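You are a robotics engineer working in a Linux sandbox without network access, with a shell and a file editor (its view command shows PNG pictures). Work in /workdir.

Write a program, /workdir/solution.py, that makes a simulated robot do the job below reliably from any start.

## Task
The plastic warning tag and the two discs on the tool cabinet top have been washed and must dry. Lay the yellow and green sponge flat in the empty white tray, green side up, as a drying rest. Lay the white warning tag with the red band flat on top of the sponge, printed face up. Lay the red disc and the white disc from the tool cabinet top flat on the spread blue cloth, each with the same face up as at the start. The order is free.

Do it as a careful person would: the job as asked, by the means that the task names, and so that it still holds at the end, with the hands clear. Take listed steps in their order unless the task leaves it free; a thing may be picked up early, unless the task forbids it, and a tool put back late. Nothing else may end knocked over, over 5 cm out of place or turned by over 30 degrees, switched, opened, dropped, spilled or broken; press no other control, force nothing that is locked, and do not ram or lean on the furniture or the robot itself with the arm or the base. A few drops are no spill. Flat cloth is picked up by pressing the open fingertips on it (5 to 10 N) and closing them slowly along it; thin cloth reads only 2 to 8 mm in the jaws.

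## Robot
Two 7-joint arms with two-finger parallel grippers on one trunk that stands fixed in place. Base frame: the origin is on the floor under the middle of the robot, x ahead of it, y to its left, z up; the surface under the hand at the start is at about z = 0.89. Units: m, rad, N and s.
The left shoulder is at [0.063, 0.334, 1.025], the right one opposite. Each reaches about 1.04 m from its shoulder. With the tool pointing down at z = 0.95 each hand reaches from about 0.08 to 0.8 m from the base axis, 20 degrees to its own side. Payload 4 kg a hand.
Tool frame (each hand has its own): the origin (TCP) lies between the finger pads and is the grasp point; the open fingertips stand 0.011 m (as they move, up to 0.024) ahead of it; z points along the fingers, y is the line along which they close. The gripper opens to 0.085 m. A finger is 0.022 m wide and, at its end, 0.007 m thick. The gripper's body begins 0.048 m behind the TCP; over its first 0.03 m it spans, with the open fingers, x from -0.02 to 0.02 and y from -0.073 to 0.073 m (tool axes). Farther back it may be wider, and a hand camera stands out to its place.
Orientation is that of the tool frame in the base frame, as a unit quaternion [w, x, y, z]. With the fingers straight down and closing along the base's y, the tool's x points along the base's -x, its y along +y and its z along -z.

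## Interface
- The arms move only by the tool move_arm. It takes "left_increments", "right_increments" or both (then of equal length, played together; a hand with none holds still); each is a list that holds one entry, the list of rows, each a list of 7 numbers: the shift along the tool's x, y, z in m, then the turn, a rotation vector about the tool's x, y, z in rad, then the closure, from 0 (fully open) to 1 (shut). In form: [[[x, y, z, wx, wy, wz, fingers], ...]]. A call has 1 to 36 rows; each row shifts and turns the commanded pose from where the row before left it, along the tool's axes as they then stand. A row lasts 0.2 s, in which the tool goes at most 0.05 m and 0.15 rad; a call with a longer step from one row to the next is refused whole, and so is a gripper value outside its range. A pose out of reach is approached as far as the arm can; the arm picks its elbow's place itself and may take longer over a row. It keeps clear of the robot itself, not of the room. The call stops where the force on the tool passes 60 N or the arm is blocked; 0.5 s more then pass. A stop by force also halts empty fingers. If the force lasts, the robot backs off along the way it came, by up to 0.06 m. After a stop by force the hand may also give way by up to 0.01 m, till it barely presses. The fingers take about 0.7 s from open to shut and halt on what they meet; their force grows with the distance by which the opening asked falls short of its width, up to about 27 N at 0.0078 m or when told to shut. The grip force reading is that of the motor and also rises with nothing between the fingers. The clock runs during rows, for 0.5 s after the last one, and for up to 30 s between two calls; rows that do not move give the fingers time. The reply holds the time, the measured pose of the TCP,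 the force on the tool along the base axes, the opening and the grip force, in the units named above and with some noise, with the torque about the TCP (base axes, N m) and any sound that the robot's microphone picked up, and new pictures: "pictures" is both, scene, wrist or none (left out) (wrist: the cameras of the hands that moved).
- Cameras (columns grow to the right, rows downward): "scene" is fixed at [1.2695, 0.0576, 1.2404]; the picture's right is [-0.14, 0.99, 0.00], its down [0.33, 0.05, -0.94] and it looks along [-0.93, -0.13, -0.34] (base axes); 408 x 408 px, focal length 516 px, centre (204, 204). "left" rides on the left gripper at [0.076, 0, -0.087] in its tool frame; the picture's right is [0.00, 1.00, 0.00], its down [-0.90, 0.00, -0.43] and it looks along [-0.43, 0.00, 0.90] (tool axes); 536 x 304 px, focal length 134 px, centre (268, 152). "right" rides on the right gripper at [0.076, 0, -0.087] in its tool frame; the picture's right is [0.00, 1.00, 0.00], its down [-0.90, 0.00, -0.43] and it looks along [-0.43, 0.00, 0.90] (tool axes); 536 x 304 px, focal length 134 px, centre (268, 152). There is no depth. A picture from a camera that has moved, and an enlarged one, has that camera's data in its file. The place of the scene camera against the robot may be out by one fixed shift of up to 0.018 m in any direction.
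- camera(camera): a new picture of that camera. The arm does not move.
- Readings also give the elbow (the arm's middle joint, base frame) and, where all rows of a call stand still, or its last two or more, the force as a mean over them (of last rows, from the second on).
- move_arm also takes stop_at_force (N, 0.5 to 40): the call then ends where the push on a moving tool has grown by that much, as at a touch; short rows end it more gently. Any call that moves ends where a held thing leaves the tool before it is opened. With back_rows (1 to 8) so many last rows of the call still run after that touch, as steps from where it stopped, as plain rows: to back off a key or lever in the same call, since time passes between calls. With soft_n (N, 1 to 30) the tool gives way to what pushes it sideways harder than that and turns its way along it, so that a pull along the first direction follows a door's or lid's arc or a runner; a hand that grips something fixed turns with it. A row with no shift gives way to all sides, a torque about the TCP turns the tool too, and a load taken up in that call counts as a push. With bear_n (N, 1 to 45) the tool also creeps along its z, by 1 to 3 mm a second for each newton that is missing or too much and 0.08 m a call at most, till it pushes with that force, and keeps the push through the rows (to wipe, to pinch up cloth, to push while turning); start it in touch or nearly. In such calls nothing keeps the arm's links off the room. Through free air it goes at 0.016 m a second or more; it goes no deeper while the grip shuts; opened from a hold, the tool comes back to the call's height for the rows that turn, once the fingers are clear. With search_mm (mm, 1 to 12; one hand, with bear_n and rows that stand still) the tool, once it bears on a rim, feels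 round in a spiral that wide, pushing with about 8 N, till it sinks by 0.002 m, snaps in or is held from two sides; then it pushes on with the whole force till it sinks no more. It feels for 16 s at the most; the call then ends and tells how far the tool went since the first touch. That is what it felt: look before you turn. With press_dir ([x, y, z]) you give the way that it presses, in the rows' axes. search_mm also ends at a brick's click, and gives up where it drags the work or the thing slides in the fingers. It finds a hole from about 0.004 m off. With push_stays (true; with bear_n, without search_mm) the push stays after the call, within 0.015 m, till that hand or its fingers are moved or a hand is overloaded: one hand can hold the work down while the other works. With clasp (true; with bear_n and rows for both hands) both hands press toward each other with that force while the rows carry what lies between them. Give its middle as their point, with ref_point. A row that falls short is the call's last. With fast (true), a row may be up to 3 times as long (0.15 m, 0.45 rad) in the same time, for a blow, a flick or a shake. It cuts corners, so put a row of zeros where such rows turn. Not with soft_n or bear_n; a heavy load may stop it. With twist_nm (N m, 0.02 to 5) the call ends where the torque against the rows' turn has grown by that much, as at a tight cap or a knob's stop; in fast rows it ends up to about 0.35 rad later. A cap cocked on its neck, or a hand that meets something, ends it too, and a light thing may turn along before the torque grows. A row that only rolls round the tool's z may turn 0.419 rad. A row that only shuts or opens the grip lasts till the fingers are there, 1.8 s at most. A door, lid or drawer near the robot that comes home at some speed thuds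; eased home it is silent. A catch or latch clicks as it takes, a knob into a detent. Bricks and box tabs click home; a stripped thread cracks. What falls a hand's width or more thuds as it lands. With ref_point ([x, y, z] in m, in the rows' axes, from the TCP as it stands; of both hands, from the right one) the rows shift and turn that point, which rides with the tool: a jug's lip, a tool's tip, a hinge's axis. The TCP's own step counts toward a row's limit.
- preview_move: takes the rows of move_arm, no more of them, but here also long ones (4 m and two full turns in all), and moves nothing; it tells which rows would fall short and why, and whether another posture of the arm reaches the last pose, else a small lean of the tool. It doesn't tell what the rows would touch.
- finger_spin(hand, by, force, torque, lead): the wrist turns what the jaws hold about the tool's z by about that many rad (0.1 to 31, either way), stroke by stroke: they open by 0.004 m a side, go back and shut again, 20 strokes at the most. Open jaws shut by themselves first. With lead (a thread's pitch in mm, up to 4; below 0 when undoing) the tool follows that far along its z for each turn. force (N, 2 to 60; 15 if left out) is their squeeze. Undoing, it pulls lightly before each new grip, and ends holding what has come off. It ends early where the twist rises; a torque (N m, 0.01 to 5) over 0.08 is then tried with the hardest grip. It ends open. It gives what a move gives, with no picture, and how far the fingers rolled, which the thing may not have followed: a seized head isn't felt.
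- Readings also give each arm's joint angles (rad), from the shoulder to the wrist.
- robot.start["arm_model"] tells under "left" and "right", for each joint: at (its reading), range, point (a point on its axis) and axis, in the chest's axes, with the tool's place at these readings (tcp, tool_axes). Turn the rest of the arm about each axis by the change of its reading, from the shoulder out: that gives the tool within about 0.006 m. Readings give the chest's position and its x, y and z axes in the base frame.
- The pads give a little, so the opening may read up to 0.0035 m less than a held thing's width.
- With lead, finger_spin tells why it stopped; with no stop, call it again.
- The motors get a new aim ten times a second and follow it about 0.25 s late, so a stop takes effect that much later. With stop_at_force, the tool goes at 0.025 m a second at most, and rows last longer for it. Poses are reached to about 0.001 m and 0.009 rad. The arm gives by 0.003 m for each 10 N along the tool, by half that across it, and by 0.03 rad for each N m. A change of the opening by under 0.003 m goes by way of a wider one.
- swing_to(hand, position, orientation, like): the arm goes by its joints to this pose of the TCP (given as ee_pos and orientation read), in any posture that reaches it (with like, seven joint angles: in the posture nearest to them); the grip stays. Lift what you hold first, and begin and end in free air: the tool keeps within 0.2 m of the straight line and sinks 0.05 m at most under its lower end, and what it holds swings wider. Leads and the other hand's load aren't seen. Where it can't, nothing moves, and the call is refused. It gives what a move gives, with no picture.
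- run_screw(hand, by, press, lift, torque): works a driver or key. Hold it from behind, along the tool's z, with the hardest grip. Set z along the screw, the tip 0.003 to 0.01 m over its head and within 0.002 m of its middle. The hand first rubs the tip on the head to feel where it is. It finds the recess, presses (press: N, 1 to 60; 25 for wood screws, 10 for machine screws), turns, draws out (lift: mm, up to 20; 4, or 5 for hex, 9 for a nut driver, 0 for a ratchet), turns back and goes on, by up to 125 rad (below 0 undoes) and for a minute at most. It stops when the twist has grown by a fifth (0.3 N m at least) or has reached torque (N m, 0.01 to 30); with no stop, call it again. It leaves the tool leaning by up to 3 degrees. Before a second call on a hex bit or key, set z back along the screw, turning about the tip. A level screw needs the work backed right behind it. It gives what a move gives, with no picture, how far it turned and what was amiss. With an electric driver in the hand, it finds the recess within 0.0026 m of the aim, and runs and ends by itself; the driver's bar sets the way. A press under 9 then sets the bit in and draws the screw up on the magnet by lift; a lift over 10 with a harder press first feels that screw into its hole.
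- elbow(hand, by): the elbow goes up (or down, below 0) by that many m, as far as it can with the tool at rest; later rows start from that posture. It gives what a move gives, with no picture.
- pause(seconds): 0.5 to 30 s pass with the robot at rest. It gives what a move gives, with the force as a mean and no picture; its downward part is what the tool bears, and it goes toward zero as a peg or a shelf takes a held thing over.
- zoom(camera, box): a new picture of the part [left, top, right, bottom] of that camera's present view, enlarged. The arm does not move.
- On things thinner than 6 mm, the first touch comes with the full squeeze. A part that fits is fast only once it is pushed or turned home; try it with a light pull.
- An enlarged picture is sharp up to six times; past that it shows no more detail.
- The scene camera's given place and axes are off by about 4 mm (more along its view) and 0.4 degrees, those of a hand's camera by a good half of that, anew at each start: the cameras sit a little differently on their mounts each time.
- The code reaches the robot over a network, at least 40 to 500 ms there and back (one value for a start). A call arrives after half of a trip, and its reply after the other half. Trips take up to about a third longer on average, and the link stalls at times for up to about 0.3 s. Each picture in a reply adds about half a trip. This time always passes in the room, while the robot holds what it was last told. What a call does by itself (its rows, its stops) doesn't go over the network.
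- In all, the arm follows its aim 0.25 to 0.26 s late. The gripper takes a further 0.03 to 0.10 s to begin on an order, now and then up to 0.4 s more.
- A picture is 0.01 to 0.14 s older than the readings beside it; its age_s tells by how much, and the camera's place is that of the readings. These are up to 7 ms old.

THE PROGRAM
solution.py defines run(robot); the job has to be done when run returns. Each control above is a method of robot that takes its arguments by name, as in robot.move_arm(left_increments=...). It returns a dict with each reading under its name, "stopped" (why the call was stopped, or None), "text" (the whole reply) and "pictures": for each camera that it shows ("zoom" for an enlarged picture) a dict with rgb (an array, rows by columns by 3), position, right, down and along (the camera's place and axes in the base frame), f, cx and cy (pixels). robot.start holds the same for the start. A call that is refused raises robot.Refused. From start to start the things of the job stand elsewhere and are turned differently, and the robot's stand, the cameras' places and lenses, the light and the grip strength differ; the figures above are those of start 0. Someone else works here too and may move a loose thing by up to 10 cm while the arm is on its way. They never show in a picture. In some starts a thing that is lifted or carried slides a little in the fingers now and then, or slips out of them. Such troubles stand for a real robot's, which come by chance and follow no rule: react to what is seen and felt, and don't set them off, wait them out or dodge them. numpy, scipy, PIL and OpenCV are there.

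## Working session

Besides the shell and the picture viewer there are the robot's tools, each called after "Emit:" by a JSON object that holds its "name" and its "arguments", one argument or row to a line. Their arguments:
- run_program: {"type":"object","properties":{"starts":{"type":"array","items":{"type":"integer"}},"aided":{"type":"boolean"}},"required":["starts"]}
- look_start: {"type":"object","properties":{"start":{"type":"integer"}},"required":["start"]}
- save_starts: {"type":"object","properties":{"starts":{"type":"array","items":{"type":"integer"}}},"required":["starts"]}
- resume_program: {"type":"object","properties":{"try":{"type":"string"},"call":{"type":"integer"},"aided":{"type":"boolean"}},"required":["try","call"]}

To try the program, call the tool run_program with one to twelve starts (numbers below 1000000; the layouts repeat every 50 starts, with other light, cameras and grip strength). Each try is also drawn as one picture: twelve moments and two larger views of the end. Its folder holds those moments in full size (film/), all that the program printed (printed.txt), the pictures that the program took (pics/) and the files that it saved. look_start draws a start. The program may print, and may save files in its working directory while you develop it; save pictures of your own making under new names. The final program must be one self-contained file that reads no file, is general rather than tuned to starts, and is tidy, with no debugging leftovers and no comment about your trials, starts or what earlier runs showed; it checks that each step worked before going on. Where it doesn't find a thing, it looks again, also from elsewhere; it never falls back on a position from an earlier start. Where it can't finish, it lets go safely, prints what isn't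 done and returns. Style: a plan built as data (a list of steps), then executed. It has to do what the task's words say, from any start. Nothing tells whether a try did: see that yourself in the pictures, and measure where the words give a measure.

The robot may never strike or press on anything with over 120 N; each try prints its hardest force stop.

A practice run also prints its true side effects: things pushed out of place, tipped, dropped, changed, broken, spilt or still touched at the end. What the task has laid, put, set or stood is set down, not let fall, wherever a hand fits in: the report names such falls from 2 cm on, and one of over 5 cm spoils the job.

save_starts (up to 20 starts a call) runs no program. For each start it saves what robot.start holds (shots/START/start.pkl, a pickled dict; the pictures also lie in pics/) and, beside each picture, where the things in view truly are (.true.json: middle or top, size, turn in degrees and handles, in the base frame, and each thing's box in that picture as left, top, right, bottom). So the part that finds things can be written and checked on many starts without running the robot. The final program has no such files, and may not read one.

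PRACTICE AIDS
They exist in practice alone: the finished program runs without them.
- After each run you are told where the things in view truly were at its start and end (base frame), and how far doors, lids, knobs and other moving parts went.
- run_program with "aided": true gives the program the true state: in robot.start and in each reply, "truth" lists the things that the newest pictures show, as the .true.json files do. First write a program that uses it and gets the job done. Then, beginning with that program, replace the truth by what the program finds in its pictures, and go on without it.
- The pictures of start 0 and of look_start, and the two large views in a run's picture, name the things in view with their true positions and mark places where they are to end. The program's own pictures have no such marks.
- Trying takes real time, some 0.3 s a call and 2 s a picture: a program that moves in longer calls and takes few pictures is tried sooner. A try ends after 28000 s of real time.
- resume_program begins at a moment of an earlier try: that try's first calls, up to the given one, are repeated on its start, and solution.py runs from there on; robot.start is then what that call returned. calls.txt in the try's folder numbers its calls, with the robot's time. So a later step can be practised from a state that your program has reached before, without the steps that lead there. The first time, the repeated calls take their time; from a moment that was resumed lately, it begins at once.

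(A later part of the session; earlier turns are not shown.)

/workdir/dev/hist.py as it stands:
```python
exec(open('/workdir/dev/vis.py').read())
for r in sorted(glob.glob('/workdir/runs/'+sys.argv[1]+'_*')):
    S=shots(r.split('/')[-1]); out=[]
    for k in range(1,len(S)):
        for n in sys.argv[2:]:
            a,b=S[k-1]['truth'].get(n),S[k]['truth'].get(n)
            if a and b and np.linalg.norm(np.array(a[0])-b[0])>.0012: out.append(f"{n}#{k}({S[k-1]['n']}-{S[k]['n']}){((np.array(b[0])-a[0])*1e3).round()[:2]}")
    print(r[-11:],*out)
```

```bash
cd /workdir; n=$(grep -n 'DROP of the tag' runs/023_start132/log.txt | cut -d: -f1); sed -n "$((n)),$((n+34))p" runs/023_start132/log.txt | grep -v 'travel<survey' | sed -E 's/ e \[[^]]*\] roll [-0-9]+//; s/ el \[[^]]*\] q7 [-0-9.]+//; s/stopped in row ([0-9]+).*force.*/FORCE \1/' | cut -c1-150;  python3 dev/hist.py 023 tray tag | grep start132 | cut -c1-600; n=$(grep -n 'cloth was not felt' runs/023_start232/log.txt | cut -d: -f1); sed -n "$((n-14)),$((n+2))p" runs/023_start232/log.txt | sed -E 's/ e \[[^]]*\] roll [-0-9]+//; s/ el \[[^]]*\] q7 [-0-9.]+//; s/stopped in row ([0-9]+).*force.*/FORCE \1/' | cut -c1-150
```

```text
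>>> setback: FORCED DROP of the tag at margin -0.015
135 t=234.1 let_go<recover     r n= 3 [ 0.702 -0.021  0.959  3.149 -0.346] F [-0.2 -0.  -0.5] w 0.0851 g 0.1  
136 t=235.1 let_go<recover     r n= 2 [ 0.702 -0.021  0.991  3.149 -0.35 ] F [0.3 0.2 0.7] w 0.0851 g 0.1  
140 look#26 x2 2.1s  cab[0.652 0.028 0.89 ]90 clo[-2 -1  0]-1 red[-3  2 -1]-0 spo[-4  2 -1]-0 tag[ 2 -3 -8]0/[22. -2.]t21 tra[-6  2  0]0 whi[-3  0 -1]
141 t=251.9 travel<park        l n=19 [0.391 0.391 1.19  4.071 0.   ] F [ 0.6 -0.2 -0.3] w 0.0855 g 0.0  
142 t=254.6 travel<slide       r n=10 [ 0.661 -0.028  0.979  4.712 -0.207] F [1.  0.  0.2] w 0.0261 g 0.1  
143 look#27 x1 0.5s  clo[-2 -1  0]-1 spo[-5 -5 -1]0 tag[-3 -5 -2]0/[20.  0.]t21 tra[-7 -2  0]-1 whi[-3  0 -1]-0
144 t=258.8 slide<approach     r n=14 [ 0.662 -0.026  0.932  4.712 -0.214] F [-1.   0.2  1.3] w 0.0261 g 0.1 FORCE 14
145 t=260.0 feel_down<slide    r n=21 [ 0.662 -0.027  0.932  4.712 -0.214] F [0.5 0.7 1.2] w 0.0261 g 0.1 FORCE 3
146 t=261.3 feel_down<slide    r n=21 [ 0.662 -0.027  0.932  4.712 -0.214] F [-0.9  1.1  1.7] w 0.0261 g 0.0 FORCE 4
147 t=262.7 feel_down<slide    r n=21 [ 0.662 -0.027  0.932  4.712 -0.214] F [-1.8 -0.2  2.3] w 0.0261 g 0.1 FORCE 4
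148 t=263.7 slide<approach     r n= 2 [ 0.662 -0.027  0.931  4.712 -0.213] F [-0.4  0.2  3.3] w 0.0261 g 0.1  
149 t=266.3 slide<approach     r n=10 [ 0.628 -0.047  0.929  4.712 -0.214] F [0.4 0.5 0.1] w 0.0261 g 0.1  
150 t=267.7 slide<approach     r n= 4 [ 0.628 -0.047  0.99   4.712 -0.214] F [0.  0.4 0.1] w 0.0261 g 0.1  
151 look#28 x1 0.5s  clo[-2 -1  0]-1 spo[-6 -4 -1]0 tag[-3 -4 -2]-0/[20. -0.]t21 tra[-7 -2  0]-1 whi[-3  0 -1]-0
152 t=271.8 travel<slide       r n= 3 [ 0.658 -0.028  0.984  4.712 -0.213] F [0.9 0.6 0. ] w 0.0261 g 0.1  
153 look#29 x1 0.6s  clo[-2 -1  0]-1 spo[-6 -5 -1]-0 tag[-3 -5 -2]0/[20. -0.]t21 tra[-6 -2  0]-0 whi[-3  0 -1]-0
154 t=275.7 slide<approach     r n=13 [ 0.658 -0.028  0.934  4.709 -0.214] F [-1.   0.4 -0.1] w 0.0261 g 0.0  
155 t=277.8 feel_down<slide    r n=15 [ 0.658 -0.028  0.93   4.712 -0.214] F [ 0.2 -1.2  1.5] w 0.0261 g 0.0 FORCE 7
156 t=279.0 feel_down<slide    r n=12 [ 0.658 -0.028  0.93   4.712 -0.214] F [-0.5  1.2  0.6] w 0.0261 g 0.0 FORCE 3
157 t=280.3 feel_down<slide    r n=12 [ 0.658 -0.028  0.93   4.712 -0.214] F [-1.6 -0.2  0.3] w 0.0261 g 0.1 FORCE 4
158 t=281.3 slide<approach     r n= 2 [ 0.658 -0.028  0.929  4.712 -0.213] F [-0.1 -0.8  2.4] w 0.0261 g 0.1  
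159 t=283.9 slide<approach     r n=10 [ 0.623 -0.048  0.928  4.712 -0.214] F [-0.1 -0.4  0.2] w 0.0261 g 0.1  
160 t=285.3 slide<approach     r n= 4 [ 0.623 -0.048  0.987  4.712 -0.214] F [-0.4 -0.3  0.4] w 0.0261 g 0.1  
161 look#30 x1 0.6s  clo[-2 -1  0]-1 spo[-7 -4 -1]-0 tag[-3 -4 -2]-0/[20. -1.]t21 tra[-6 -2  0]-0 whi[-3  0 -1]-0
162 t=290.5 travel<slide       r n= 3 [ 0.658 -0.028  0.984  4.712 -0.213] F [-0.4 -0.4 -0.5] w 0.0261 g 0.0  
163 look#31 x1 0.8s  clo[-2 -1  0]-1 spo[-6 -5 -1]-0 tag[-3 -5 -2]-0/[20.  0.]t21 tra[-6 -2  0]-1 whi[-3  0 -1]-0
164 t=294.7 slide<approach     r n=13 [ 0.657 -0.029  0.933  4.711 -0.205] F [0.  0.8 0.5] w 0.0261 g 0.1  
165 t=296.6 feel_down<slide    r n=15 [ 0.658 -0.029  0.93   4.711 -0.204] F [-0.4 -0.5  1.7] w 0.0261 g 0.0 FORCE 7
166 t=297.9 feel_down<slide    r n=12 [ 0.658 -0.029  0.93   4.711 -0.204] F [-0.3  0.3  1.5] w 0.0261 g 0.0 FORCE 3
167 t=299.2 feel_down<slide    r n=12 [ 0.658 -0.029  0.93   4.711 -0.204] F [ 0.2 -0.1  1.3] w 0.0261 g 0.0 FORCE 3
168 t=300.2 slide<approach     r n= 2 [ 0.658 -0.029  0.929  4.711 -0.204] F [-0.4 -0.5  2.8] w 0.0261 g 0.0  
169 t=302.8 slide<approach     r n=10 [ 0.624 -0.05   0.927  4.711 -0.204] F [-0.5  0.4 -0.3] w 0.0261 g 0.1  
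23_start132 tag#24(122-130)[130. 195.] tag#26(131-140)[56. -1.] tag#58(293-301)[1. 1.] tag#97(482-490)[-1.  1.] tag#101(502-510)[-2.  0.] tag#110(547-555)[-1. -1.] tag#114(567-575)[-1.  1.] tag#123(610-618)[-1.  1.]
 35 t= 83.4 approach           l n=12 [0.566 0.092 0.924 1.565 0.006] F [-0.5  0.   0.8] w 0.06 g 0.1  
 36 look#6 x1 0.2s  red[ 1  5 -5]-0/[0. 0.]t3 whi[1 1 0]-0
 37 t= 84.6 pick               l n= 1 [ 0.567  0.091  0.924  1.565 -0.006] F [ 0.1 -0.1  0.4] w 0.06 g 0.0  
 38 t= 87.9 feel_down<pick     l n=22 [ 0.566  0.091  0.913  1.565 -0.003] F [0.5 0.7 1.5] w 0.06 g 0.3 FORCE 13
 39 t= 89.5 pick               l n= 5 [ 0.567  0.092  0.918  1.565 -0.006] F [ 0.  -0.3  0. ] w 0.06 g 0.0  
 40 t= 91.1 pick               l n= 3 [ 0.567  0.092  0.918  1.565 -0.006] F [ 0.  -0.1  0.3] w 0.0397 g 32.2  
 41 t= 92.3 pick               l n= 3 [ 0.567  0.092  0.918  1.565 -0.006] F [-0.1 -0.1  0.2] w 0.0397 g 31.7  
 42 t= 93.8 pick               l n= 4 [ 0.567  0.092  0.933  1.565 -0.006] F [-0.2 -0.5 -0.3] w 0.0397 g 31.6  
 43 t= 96.2 travel<carry       l n= 9 [ 0.547  0.223  0.932  1.528 -0.014] F [-0.1 -0.9  0.5] w 0.0397 g 31.9  
 44 look#7 x1 0.1s  red[ 1  5 -6]-0/[-0. -0.]t3
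 45 t= 97.7 carry              l n= 3 [ 0.546  0.223  0.933  1.528 -0.01 ] F [ 0.1 -0.3 -0.1] w 0.0397 g 32.0  
 46 t= 98.7 put                l n= 2 [ 0.542  0.222  0.933  1.528 -0.001] F [ 0.   0.5 -0.6] w 0.0397 g 31.9  
 47 t= 99.5 put                l n= 1 [ 0.543  0.223  0.93   1.528 -0.001] F [ 0.7  0.5 -0.7] w 0.0397 g 32.1  
 48 t=103.2 feel_down<put      l n=15 [ 0.542  0.222  0.917  1.528 -0.001] F [ 0.5 -0.8  1. ] w 0.0397 g 32.0  
>>> setback: the cloth was not felt where it should be
 49 t=104.3 recover            l n=36 [ 0.542  0.222  0.917  1.528 -0.001] F [0.2 0.6 1.4] w 0.0397 g 31.9 FORCE 3
 50 t=105.8 let_go<recover     l n= 3 [ 0.542  0.222  0.917  1.528 -0.001] F [-0.2 -0.2  0.3] w 0.0541 g 0.0  
```

```bash
cd /workdir; ls; ls dev src runs | head -100; wc -l src/*.py; cat dev/build.sh
```

```text
dev
pics
runs
shots
solution.py
src
start0
dev:
aid.py
base.py
bot.py
build.sh
chk.py
col.py
data.py
drops.py
drops_tag.py
final.py
heldstat.py
hist.py
kin.py
lay.py
lg.sh
ll.sh
mont.py
moves.py
offplan.py
prog.py
replay.py
rim.py
see.py
shots.py
spy_keep.py
src_019
sub.py
t1.py
t10.py
t11.py
t2.py
t3.py
t4.py
t5.py
t6.py
t7.py
t8.py
t9.py
vis.py

runs:
003_start0
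004_start1
005_start1
006_start1
007_start1
008_start1
008_start12
008_start17
009_start0
010_start1
010_start32
010_start38
011_start0
011_start10
011_start14
011_start16
011_start29
011_start32
011_start39
011_start8
012_start0
012_start14
012_start28
012_start32
012_start6
012_start8
013_start2
013_start3
013_start5
013_start7
014_start11
014_start13
014_start2
014_start3
014_start7
014_start9
015_start15
015_start18
015_start19
015_start20
015_start21
015_start22
015_start23
015_start4
016_start4
017_start24
017_start25
017_start26
017_start27
017_start30
017_start31
017_start33
017_start34
017_start35
017_start36
017_start37
018_start101
018_start155
  173 src/a_model.py
  292 src/b_arm.py
  393 src/c_vision.py
  416 src/d_job.py
 1274 total
#!/bin/bash
# usage: build.sh final | stub | spy [extra file]
cd /workdir
cat src/a_model.py src/b_arm.py src/c_vision.py src/d_job.py > dev/prog.py
cp dev/prog.py solution.py
if [ "$1" != final ]; then
  cat dev/aid.py >> solution.py
  [ "$1" = stub ] && echo "STUB = True" >> solution.py || echo "STUB = False" >> solution.py
  [ -n "$2" ] && cat "$2" >> solution.py
fi
python3 -c "import ast;ast.parse(open('solution.py').read())"
```

```bash
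cd /workdir; cat src/a_model.py src/b_arm.py
```

```text
"""Lays the washed parts out to dry: the discs on the cloth, the sponge in the tray, the tag on the sponge.

PLAN lists the steps. Each one finds its thing with the hand cameras, chooses a hand and a grip
that reach both ends of the move, looks again from close by, carries the thing low, sets it down
by touch and checks the result in a new picture. A step that did not work is begun anew.

A pose is [x, y, z, yaw, lean]. At yaw 0 the fingers close along the base's y and the hand camera
is on the robot's side; lean tips the fingers away from the camera, about the line of closing.
"""
from collections import Counter
from dataclasses import dataclass, replace
from functools import cached_property

import cv2
import numpy as np
from scipy.sparse.csgraph import dijkstra
from scipy.spatial.transform import Rotation


# ---------------------------------------------------------------- the job

@dataclass(frozen=True)
class Grip:
    wide: float     # opening on the way down
    tight: float    # opening asked for while holding
    held: float     # opening with the thing between the fingers
    least: float    # a smaller reading means that the fingers are empty
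    lift: float     # height of the fingertips over the thing's underside
    leans: tuple    # leans in degrees, the best first
    shifts: tuple   # places to grip along the thing
    sag: float = 0.0    # by how much the thing sinks in the fingers as it is lifted


@dataclass(frozen=True)
class Step:
    thing: str
    onto: str
    grip: Grip
    words: str


DISC_GRIP = Grip(wide=0.060, tight=0.030, held=0.040, least=0.036, lift=0.0,
                 leans=(0, 7, 14, 20), shifts=(0.0,))
SPONGE_GRIP = Grip(wide=0.082, tight=0.048, held=0.050, least=0.042, lift=0.008,
                   leans=(0, 9, 18, 25), shifts=(0.0, 0.012, -0.012, 0.024, -0.024), sag=0.005)
# Upright pads ride over the thin tag; leaning, their corners catch its edges.
TAG_GRIP = Grip(wide=0.078, tight=0.054, held=0.060, least=0.056, lift=0.0,
                leans=(17, 20), shifts=(0.0, 0.012, -0.012, 0.024, -0.024, 0.036, -0.036))

PLAN = [
    Step('red disc', 'cloth', DISC_GRIP, 'the red disc flat on the cloth'),
    Step('white disc', 'cloth', DISC_GRIP, 'the white disc flat on the cloth'),
    Step('sponge', 'tray', SPONGE_GRIP, 'the sponge flat in the tray, green side up'),
    Step('tag', 'sponge', TAG_GRIP, 'the tag flat on the sponge, printed face up'),
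]

TOP = 0.89
SIZES = {
    'cabinet': (0.72, 0.50, 0.01),      # the rim round its top
    'tray': (0.26, 0.14, 0.03),
    'cloth': (0.26, 0.26, 0.004),
    'sponge': (0.09, 0.06, 0.032),
    'tag': (0.11, 0.06, 0.0015),
    'red disc': (0.04, 0.04, 0.005),
    'white disc': (0.04, 0.04, 0.005),
    'bottle': (0.082, 0.052, 0.225),
}
WALL, TRAY_FLOOR = 0.008, 0.003
CLOTH_BORDER = 0.03     # a disc with its middle nearer than this to the cloth's edge may hang over it
UP = np.array([0.0, 0.0, 1.0])


class Setback(Exception):
    """A part of a step did not work; the step has to begin anew."""


def wrap(angle, period=2 * np.pi):
    return (angle + period / 2) % period - period / 2


def heading(yaw):
    """Level unit vectors along the yaw and to its left."""
    cos, sin = np.cos(yaw), np.sin(yaw)
    return np.stack([cos, sin, 0 * cos], -1), np.stack([-sin, cos, 0 * cos], -1)


def turned(offset, yaw):
    ahead, left = heading(yaw)
    return offset[..., 0, None] * ahead + offset[..., 1, None] * left + offset[..., 2, None] * UP


@dataclass(frozen=True)
class Thing:
    name: str
    base: np.ndarray            # middle of the underside
    yaw: float = 0.0            # direction of the long side
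    slope: tuple = (0.0, 0.0)   # rise along and across it

    @property
    def size(self):
        return np.array(SIZES[self.name])

    @property
    def round(self):
        return self.name.endswith('disc')

    @property
    def tilt(self):
        return np.hypot(*self.slope)

    @property
    def top(self):
        return self.base[2] + self.size[2]

    @property
    def surface(self):
        """Height at which something laid in or on it rests."""
        return self.base[2] + TRAY_FLOOR if self.name == 'tray' else self.top

    @cached_property
    def axes(self):
        return Rotation.from_euler('ZYX', [self.yaw, -self.slope[0], self.slope[1]]).as_matrix()

    def world(self, points):
        return self.base + np.asarray(points) @ self.axes.T

    def local(self, points):
        return turned(np.asarray(points) - self.base, -self.yaw)

    def footprint(self):
        """Points round the underside's edge, in the thing's own axes."""
        ring = np.array([(x, y, 0.0) for x in (-1, 0, 1) for y in (-1, 0, 1) if x or y])
        if self.round:
            ring /= np.linalg.norm(ring, axis=1, keepdims=True)
        return ring * self.size / 2

    def margin(self, points):
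        """How far within its outline the points lie (below 0 outside)."""
        return (self.size[:2] / 2 - np.abs(self.local(points)[..., :2])).min(-1)

    def gap(self, other):
        """Level clearance between two things (below 0 where one is over the other)."""
        if other.name == 'cabinet':
            return other.margin(self.world(self.footprint())).min() - WALL
        return -max(a.margin(b.world(b.footprint())).max() for a, b in ((self, other), (other, self)))

    def moved_from(self, earlier):
        """How far its edge has gone; the height counts little, as a picture tells it badly."""
        shifts = self.world(self.footprint()) - earlier.world(self.footprint())
        return np.linalg.norm(shifts * [1, 1, 0.3], axis=1).max()

    def riding(self, before, after):
        """Where it is after the thing that bears it has been moved."""
        turn = wrap(after.yaw - before.yaw, np.pi)
        return replace(self, base=after.base + turned(self.base - before.base, turn), yaw=self.yaw + turn)

    def parts(self):
        """The blocks that it is made of, as rows [middle, half sizes] in its own axes."""
        length, width, height = self.size / 2
        if self.name in ('tray', 'cabinet'):
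            wall = WALL / 2
            return np.array([(side * (length - wall), 0, height, wall, width, height) for side in (-1, 1)]
                            + [(0, side * (width - wall), height, length, wall, height) for side in (-1, 1)])
        if self.name == 'bottle':
            return np.array([(0, 0, 0.055, length, width, 0.055), (0, 0, 0.13, 0.028, 0.02, 0.02),
                             (0.009, 0, 0.19, 0.051, 0.017, 0.04)])
        return np.array([(0, 0, height, length, width, height)])

    def boxes(self):
        """The room it takes, as rows [x, y, z, yaw, three half sizes, least gap, ample gap]."""
        gaps = {'bottle': (0.008, 0.035), 'cloth': (-0.008, 0.004)}.get(self.name, (0.001, 0.008))
        rise = np.abs(self.slope) @ self.size[:2] / 2
        return [[*self.world(part[:3]), self.yaw, *(part[3:] + rise * UP), *gaps] for part in self.parts()]


# ---------------------------------------------------------------- the arms

SHOULDER = np.array([0.06, 0.334, 0.0])
UPPER_ARM, FOREARM, WRIST_TO_TCP = 0.4208, 0.3143, 0.3095
STRETCH = 0.725             # greatest distance of the wrist from the shoulder
USUAL_POSTURE = (0.4, 0.4, 0.0, 1.1, 0.0, 1.7)  # of the first six joints, with the elbow up
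FULL_OPENING = 0.0853
PAD_HALF_WIDTH = 0.011
HOVER = 0.06
CARRYING = 0.015            # height of a carried thing over what is under it
HIGH = TOP + 0.30           # above everything that stands on the cabinet
FAST, SLOW, GUARDED, FEELING = 0.035, 0.018, 0.004, 0.001   # metres a row
ROW_TURN = 0.149            # radians a row at most

# Balls [x, y, z, radius] in the tool's axes that enclose the gripper's body, the camera and the wrist.
PALM = [(0, 0, -0.085, 0.042), (0, 0, -0.13, 0.045), (0, 0, -0.175, 0.047), (0, 0, -0.22, 0.047),
        (0, 0, -0.265, 0.047), (0, 0, -0.31, 0.055), (-0.038, 0, -0.105, 0.027),
        (0.074, -0.014, -0.094, 0.024), (0.074, 0.014, -0.094, 0.024),
        (0.058, -0.024, -0.155, 0.028), (0.058, 0.024, -0.155, 0.028)]


def tip_ahead(opening):
    """How far the fingertips stand ahead of the TCP: they swing forward as they close."""
    return np.sqrt(0.0575 ** 2 - (opening / 2 - 0.0055) ** 2) - 0.033


def tool_axes(poses):
    """Matrices whose columns are the tool's x, y and z."""
    ahead, left = heading(poses[..., 3])
    cos, sin = np.cos(poses[..., 4, None]), np.sin(poses[..., 4, None])
    return np.stack([-cos * ahead - sin * UP, left, sin * ahead - cos * UP], -1)


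def hand_balls(opening):
    tip, half = tip_ahead(opening), opening / 2
    finger = [(-0.007, half + 0.004, tip - 0.004, 0.004), (0.007, half + 0.004, tip - 0.004, 0.004),
              (0, half + 0.004, tip - 0.02, 0.011), (0, half + 0.012, tip - 0.044, 0.016),
              (0, min(0.054, half + 0.022), -0.058, 0.02)]
    return np.array([(x, side * y, z, radius) for x, y, z, radius in finger for side in (-1, 1)] + PALM)


def raised(pose, by):
    return pose + np.array([0, 0, by, 0, 0])


def fingertip_pose(point, yaw, lean, opening):
    """Poses that bring the lowest corners of the pads to either side of the point."""
    yaw, lean = np.broadcast_arrays(yaw, lean)
    poses = np.zeros((*np.broadcast_shapes(point.shape[:-1], yaw.shape), 5))
    poses[..., 3], poses[..., 4] = yaw, lean
    corner = np.clip(lean / np.radians(17), -1, 1)[..., None] * 0.007 * heading(yaw)[0]
    poses[..., :3] = (point + corner + PAD_HALF_WIDTH * np.abs(np.sin(lean))[..., None] * UP
                      - tip_ahead(opening) * tool_axes(poses)[..., 2])
    return poses


@dataclass(frozen=True)
class Load:
    """A thing as it sits in the fingers: its base and axes in the tool's frame."""
    name: str
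    base: np.ndarray
    axes: np.ndarray

    @classmethod
    def between(cls, thing, pose, sag=0.0):
        axes = tool_axes(pose)
        return cls(thing.name, (thing.base - sag * UP - pose[:3]) @ axes, axes.T @ thing.axes)

    def at(self, pose):
        axes = tool_axes(pose)
        yaw, pitch, roll = Rotation.from_matrix(axes @ self.axes).as_euler('ZYX')
        return Thing(self.name, pose[:3] + axes @ self.base, yaw, (-pitch, roll))

    def poses(self, bases, yaws):
        """Poses of the hand that bring the thing, level, to these places and yaws."""
        lean = np.arctan2(-self.axes[0, 2], -self.axes[2, 2])
        level = self.at(np.array([0, 0, 0, 0, lean]))
        yaws = yaws - level.yaw
        return np.column_stack([bases - turned(level.base, yaws), yaws, np.full(len(yaws), lean)])

    def balls(self):
        rim = self.base + Thing(self.name, self.base).footprint() @ self.axes.T
        return np.column_stack([rim, np.zeros(len(rim))])


class Arm:
    """Geometry of one arm: what it reaches and what it would touch."""

    def __init__(self, side, chest):
        self.side = side
        self.sign = 1 if side == 'left' else -1
        self.shoulder = np.asarray(chest) + SHOULDER * [1, self.sign, 1]

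    def bearing(self, points):
        return np.arctan2(points[..., 1] - self.shoulder[1], points[..., 0] - self.shoulder[0])

    def unwound(self, poses):
        """The same poses, with the yaw counted so that the wrist's roll never crosses its stop."""
        poses = np.array(poses, float)
        bearing = self.bearing(poses)
        poses[..., 3] = bearing + (poses[..., 3] - bearing) % (2 * np.pi)
        return poses

    def joints(self, poses, swivel=0.0):
        """Places of the elbow and the wrist, with the elbow up or swivelled aside by that angle."""
        wrist = poses[..., :3] - WRIST_TO_TCP * tool_axes(poses)[..., 2]
        span = np.linalg.norm(wrist - self.shoulder, axis=-1, keepdims=True)
        along = (wrist - self.shoulder) / span
        across = UP - along[..., 2:] * along
        across /= np.linalg.norm(across, axis=-1, keepdims=True)
        across = np.cos(swivel) * across + np.sin(swivel) * np.cross(along, across)
        foot = (UPPER_ARM ** 2 - FOREARM ** 2 + span ** 2) / (2 * span)
        return self.shoulder + foot * along + np.sqrt(np.maximum(UPPER_ARM ** 2 - foot ** 2, 0)) * across, wrist

    def above(self, poses, height=HOVER):
        """Poses higher up, drawn in toward the shoulder where the arm is too short."""
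        poses = raised(poses, height)
        span = np.linalg.norm(self.joints(poses)[1] - self.shoulder, axis=-1, keepdims=True)
        poses[..., :3] -= 1.1 * np.maximum(span - STRETCH + 0.001, 0) * heading(self.bearing(poses))[0]
        return poses

    def balls(self, poses, opening, load=None):
        """Centres and radii of balls that enclose the arm, the hand and the underside of its load."""
        hand = np.vstack([hand_balls(opening), load.balls()]) if load else hand_balls(opening)
        centres = [poses[:, None, :3] + hand[:, :3] @ tool_axes(poses).transpose(0, 2, 1)]
        radii = [hand[:, 3]]
        for swivel in (-0.4, 0.0, 0.4):
            elbow, wrist = (joint[:, None] for joint in self.joints(poses, swivel))
            centres += [elbow + np.linspace(0, 0.5, 5)[:, None] * (self.shoulder - elbow),
                        elbow + np.linspace(0.2, 0.8, 4)[:, None] * (wrist - elbow)]
            radii.append(np.full(9, 0.05))
        return np.concatenate(centres, 1), np.concatenate(radii)

    def ease(self, poses, opening, boxes, load=None):
        """For each pose and each limit or box: below 0 it is violated, from 1 on there is ample room."""
        axes = tool_axes(poses)
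        elbow, wrist = self.joints(poses)
        span = np.linalg.norm(wrist - self.shoulder, axis=1)
        forearm = np.einsum('nij,ni->nj', axes, (elbow - wrist) / np.linalg.norm(elbow - wrist, axis=1)[:, None])
        bend = np.arccos(np.clip(-forearm[:, 2], -1, 1))
        roll = np.abs(np.arctan2(forearm[:, 1], forearm[:, 0]))
        limits = [(STRETCH - span) / 0.02, (span - 0.28) / 0.05, (1.99 - bend) / 0.1, (bend - 0.3) / 0.2,
                  (roll - 0.35) / 0.3, (np.hypot(*poses[:, :2].T) - 0.28) / 0.04]
        centres, radii = self.balls(poses, opening, load)
        lowest = (centres[..., 2] - radii).min(0)
        for box in boxes:
            low = lowest < box[2] + box[6] + box[8]
            outside = np.abs((centres[:, low] - box[:3]) @ np.array([*heading(box[3]), UP]).T) - box[4:7]
            gaps = np.linalg.norm(np.maximum(outside, 0), axis=-1) + np.minimum(outside.max(-1), 0) - radii[low]
            limits.append((gaps.min(1, initial=box[8]) - box[7]) / (box[8] - box[7]))
        return np.column_stack(limits)

    def strain(self, poses, opening, boxes, load=None, least=0.0):
        """Cost of the poses: 0 with ample room all round, infinite where they cannot be taken."""
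        ease = self.ease(poses, opening, boxes, load)
        return np.where(ease.min(1) < least, np.inf, ((1 - np.minimum(ease, 1)) ** 2).sum(1))

    def route(self, start, goal, opening, boxes, load, highest):
        """The shortest chain of free straight moves from start to goal, or None."""
        random = np.random.default_rng(0)
        ends = np.array([start, goal])
        lowest, highest = ends[:, 2].min(), max(ends[:, 2].max(), highest)
        vias = [self.above(end, level - end[2]) for end in ends
                for level in np.linspace(ends[:, 2].max(), highest, 4) if level > end[2] + 0.003]
        spread = start + random.random((400, 5)) * (goal - start)
        spread[:, :2] += random.normal(0, 0.08, (400, 2))
        spread[:, 2] = random.uniform(lowest, highest, 400)
        spread[:, 3] += random.normal(0, 0.5, 400)
        spread[:, 4] *= 1 if load else random.random(400) < 0.5
        vias = self.unwound(np.vstack([*vias, spread]))
        for wanted in (0.7, 0.0):
            eases = self.ease(np.vstack([ends, vias]), opening, boxes, load)
            usable = np.flatnonzero(np.r_[True, True, eases[2:].min(1) >= wanted])[:120]
            nodes, needs = np.vstack([ends, vias])[usable], np.minimum(eases[usable], wanted) - 0.05
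            lengths, tried = distance(nodes[:, None], nodes) + 0.03, set()
            while len(tried) < 400:
                totals, before = dijkstra(lengths, indices=0, return_predecessors=True)
                if np.isinf(totals[1]):
                    break
                chain = [1]
                while chain[0] != 0:
                    chain.insert(0, before[chain[0]])
                for a, b in set(zip(chain, chain[1:])) - tried:
                    tried.add((a, b))
                    way = self.ease(line(nodes[a], nodes[b], 0.006), opening, boxes, load)
                    if np.any(way < np.minimum(needs[a], needs[b])):
                        lengths[a, b] = lengths[b, a] = np.inf
                if np.isfinite(lengths[chain[:-1], chain[1:]]).all():
                    return nodes[chain[1:]]
        return None


def distance(a, b):
    """Length of the move between poses, turns counted by the way that the hand's parts go."""
    return np.linalg.norm((a - b) * [1, 1, 1, 0.1, 0.2], axis=-1)


def line(start, goal, step):
    """Poses along the straight move, without the first, at most a step apart and turning in proportion."""
    turn = np.linalg.norm(goal[3:] - start[3:]) / min(0.14, 0.02 + 4 * step)
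    count = max(np.linalg.norm(goal[:3] - start[:3]) / step, turn, 1)
    return np.linspace(start, goal, int(np.ceil(count - 1e-6)) + 1)[1:]


class Hand(Arm):
    """Drives one arm and keeps track of its commanded pose, which the robot's rows count from."""

    def __init__(self, robot, side):
        super().__init__(side, robot.start['chest position'])
        self.robot = robot
        self.reply = robot.start
        self.opening = FULL_OPENING
        self.load = None
        roll = np.pi - self.sign * self.read('joint angles')[6]
        self.pose = self.measured(near=self.bearing(self.read('ee_pos')) + roll)
        self.axes = self.measured_axes()

    def read(self, name):
        return np.asarray(self.reply[f'{self.side}_{name}'], float)

    def measured_axes(self):
        return Rotation.from_quat(np.roll(self.read('orientation'), -1)).as_matrix()

    def measured(self, near=None):
        near = self.pose[3] if near is None else near
        axes = self.measured_axes()
        yaw = near + wrap(np.arctan2(-axes[0, 1], axes[1, 1]) - near)
        return np.array([*self.read('ee_pos'), yaw, np.arctan2(axes[:, 2] @ heading(yaw)[0], -axes[2, 2])])

    def settle(self):
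        """Counts on from the measured pose, so that the next move also takes out the arm's error."""
        self.pose, self.axes = self.measured(), self.measured_axes()

    def play(self, poses, opening=None, **options):
        """Goes through the poses; tells whether a touch ended the move before the last one."""
        self.opening = self.opening if opening is None else opening
        for first in range(0, len(poses), 36):
            rows, start = [], self.pose
            for pose in poses[first:first + 36]:
                turn = Rotation.from_matrix(self.axes.T @ tool_axes(pose)).as_rotvec()
                turn *= ROW_TURN / max(np.linalg.norm(turn), ROW_TURN)
                shift = self.axes.T @ (pose[:3] - self.pose[:3])
                rows.append([*shift.tolist(), *turn.tolist(), max(0.0, 1 - self.opening / FULL_OPENING)])
                self.pose, self.axes = pose, self.axes @ Rotation.from_rotvec(turn).as_matrix()
            self.reply = self.robot.move_arm(**{f'{self.side}_increments': [rows]}, **options)
            stop = self.reply['stopped'] or ''
            if 'stop_at_force' in options and stop and 'now the measured' not in stop:
                way = self.pose - start
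                share = (self.read('ee_pos') - start[:3]) @ way[:3] / max(way[:3] @ way[:3], 1e-12)
                self.pose = start + np.clip(share, 0, 1) * way
                self.axes = tool_axes(self.pose)
                return True
            if stop or distance(self.measured(), self.pose) > 0.015:
                self.settle()
                raise Setback(f'the {self.side} hand ' + (stop or 'fell short of its aim'))
        return False

    def move(self, goal, step, opening=None, **options):
        return self.play(line(self.pose, goal, step), opening, **options)

    def rest(self, opening=None, **options):
        self.play([self.pose] * 3, opening, **options)

    def follow(self, chain, step, opening=None, **options):
        """Follows a route, with a standing row at each corner so that the arm does not cut it."""
        legs = [[*line(a, b, step), b] for a, b in zip([self.pose, *chain], chain)]
        self.play([pose for leg in legs for pose in leg], opening, **options)
        self.settle()
        if self.flipped():
            raise Setback(f'the {self.side} shoulder is near its stop')

    def flipped(self):
        """Whether the shoulder has come round the wrong way, as it may when the upper arm stands upright."""
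        return self.read('joint angles')[1] < -0.2

    def unflip(self):
        """Swings the arm back into its usual posture, high above the top."""
        self.move(self.above(self.pose, HIGH - self.pose[2]), SLOW)
        self.reply = self.robot.swing_to(hand=self.side, position=self.read('ee_pos').tolist(),
                                         orientation=self.read('orientation').tolist(),
                                         like=[*USUAL_POSTURE, float(self.read('joint angles')[6])])
        self.settle()

    def holds(self, grip):
        return self.read('opening') > grip.least and self.read('gripper_force') > 1.5

    def box(self):
        """The room that this hand takes, as the other one has to keep it free."""
        middle = self.pose[:3] - 0.16 * tool_axes(self.pose)[:, 2]
        return [*middle, self.pose[3], 0.09, 0.07, 0.18, 0.02, 0.05]
```

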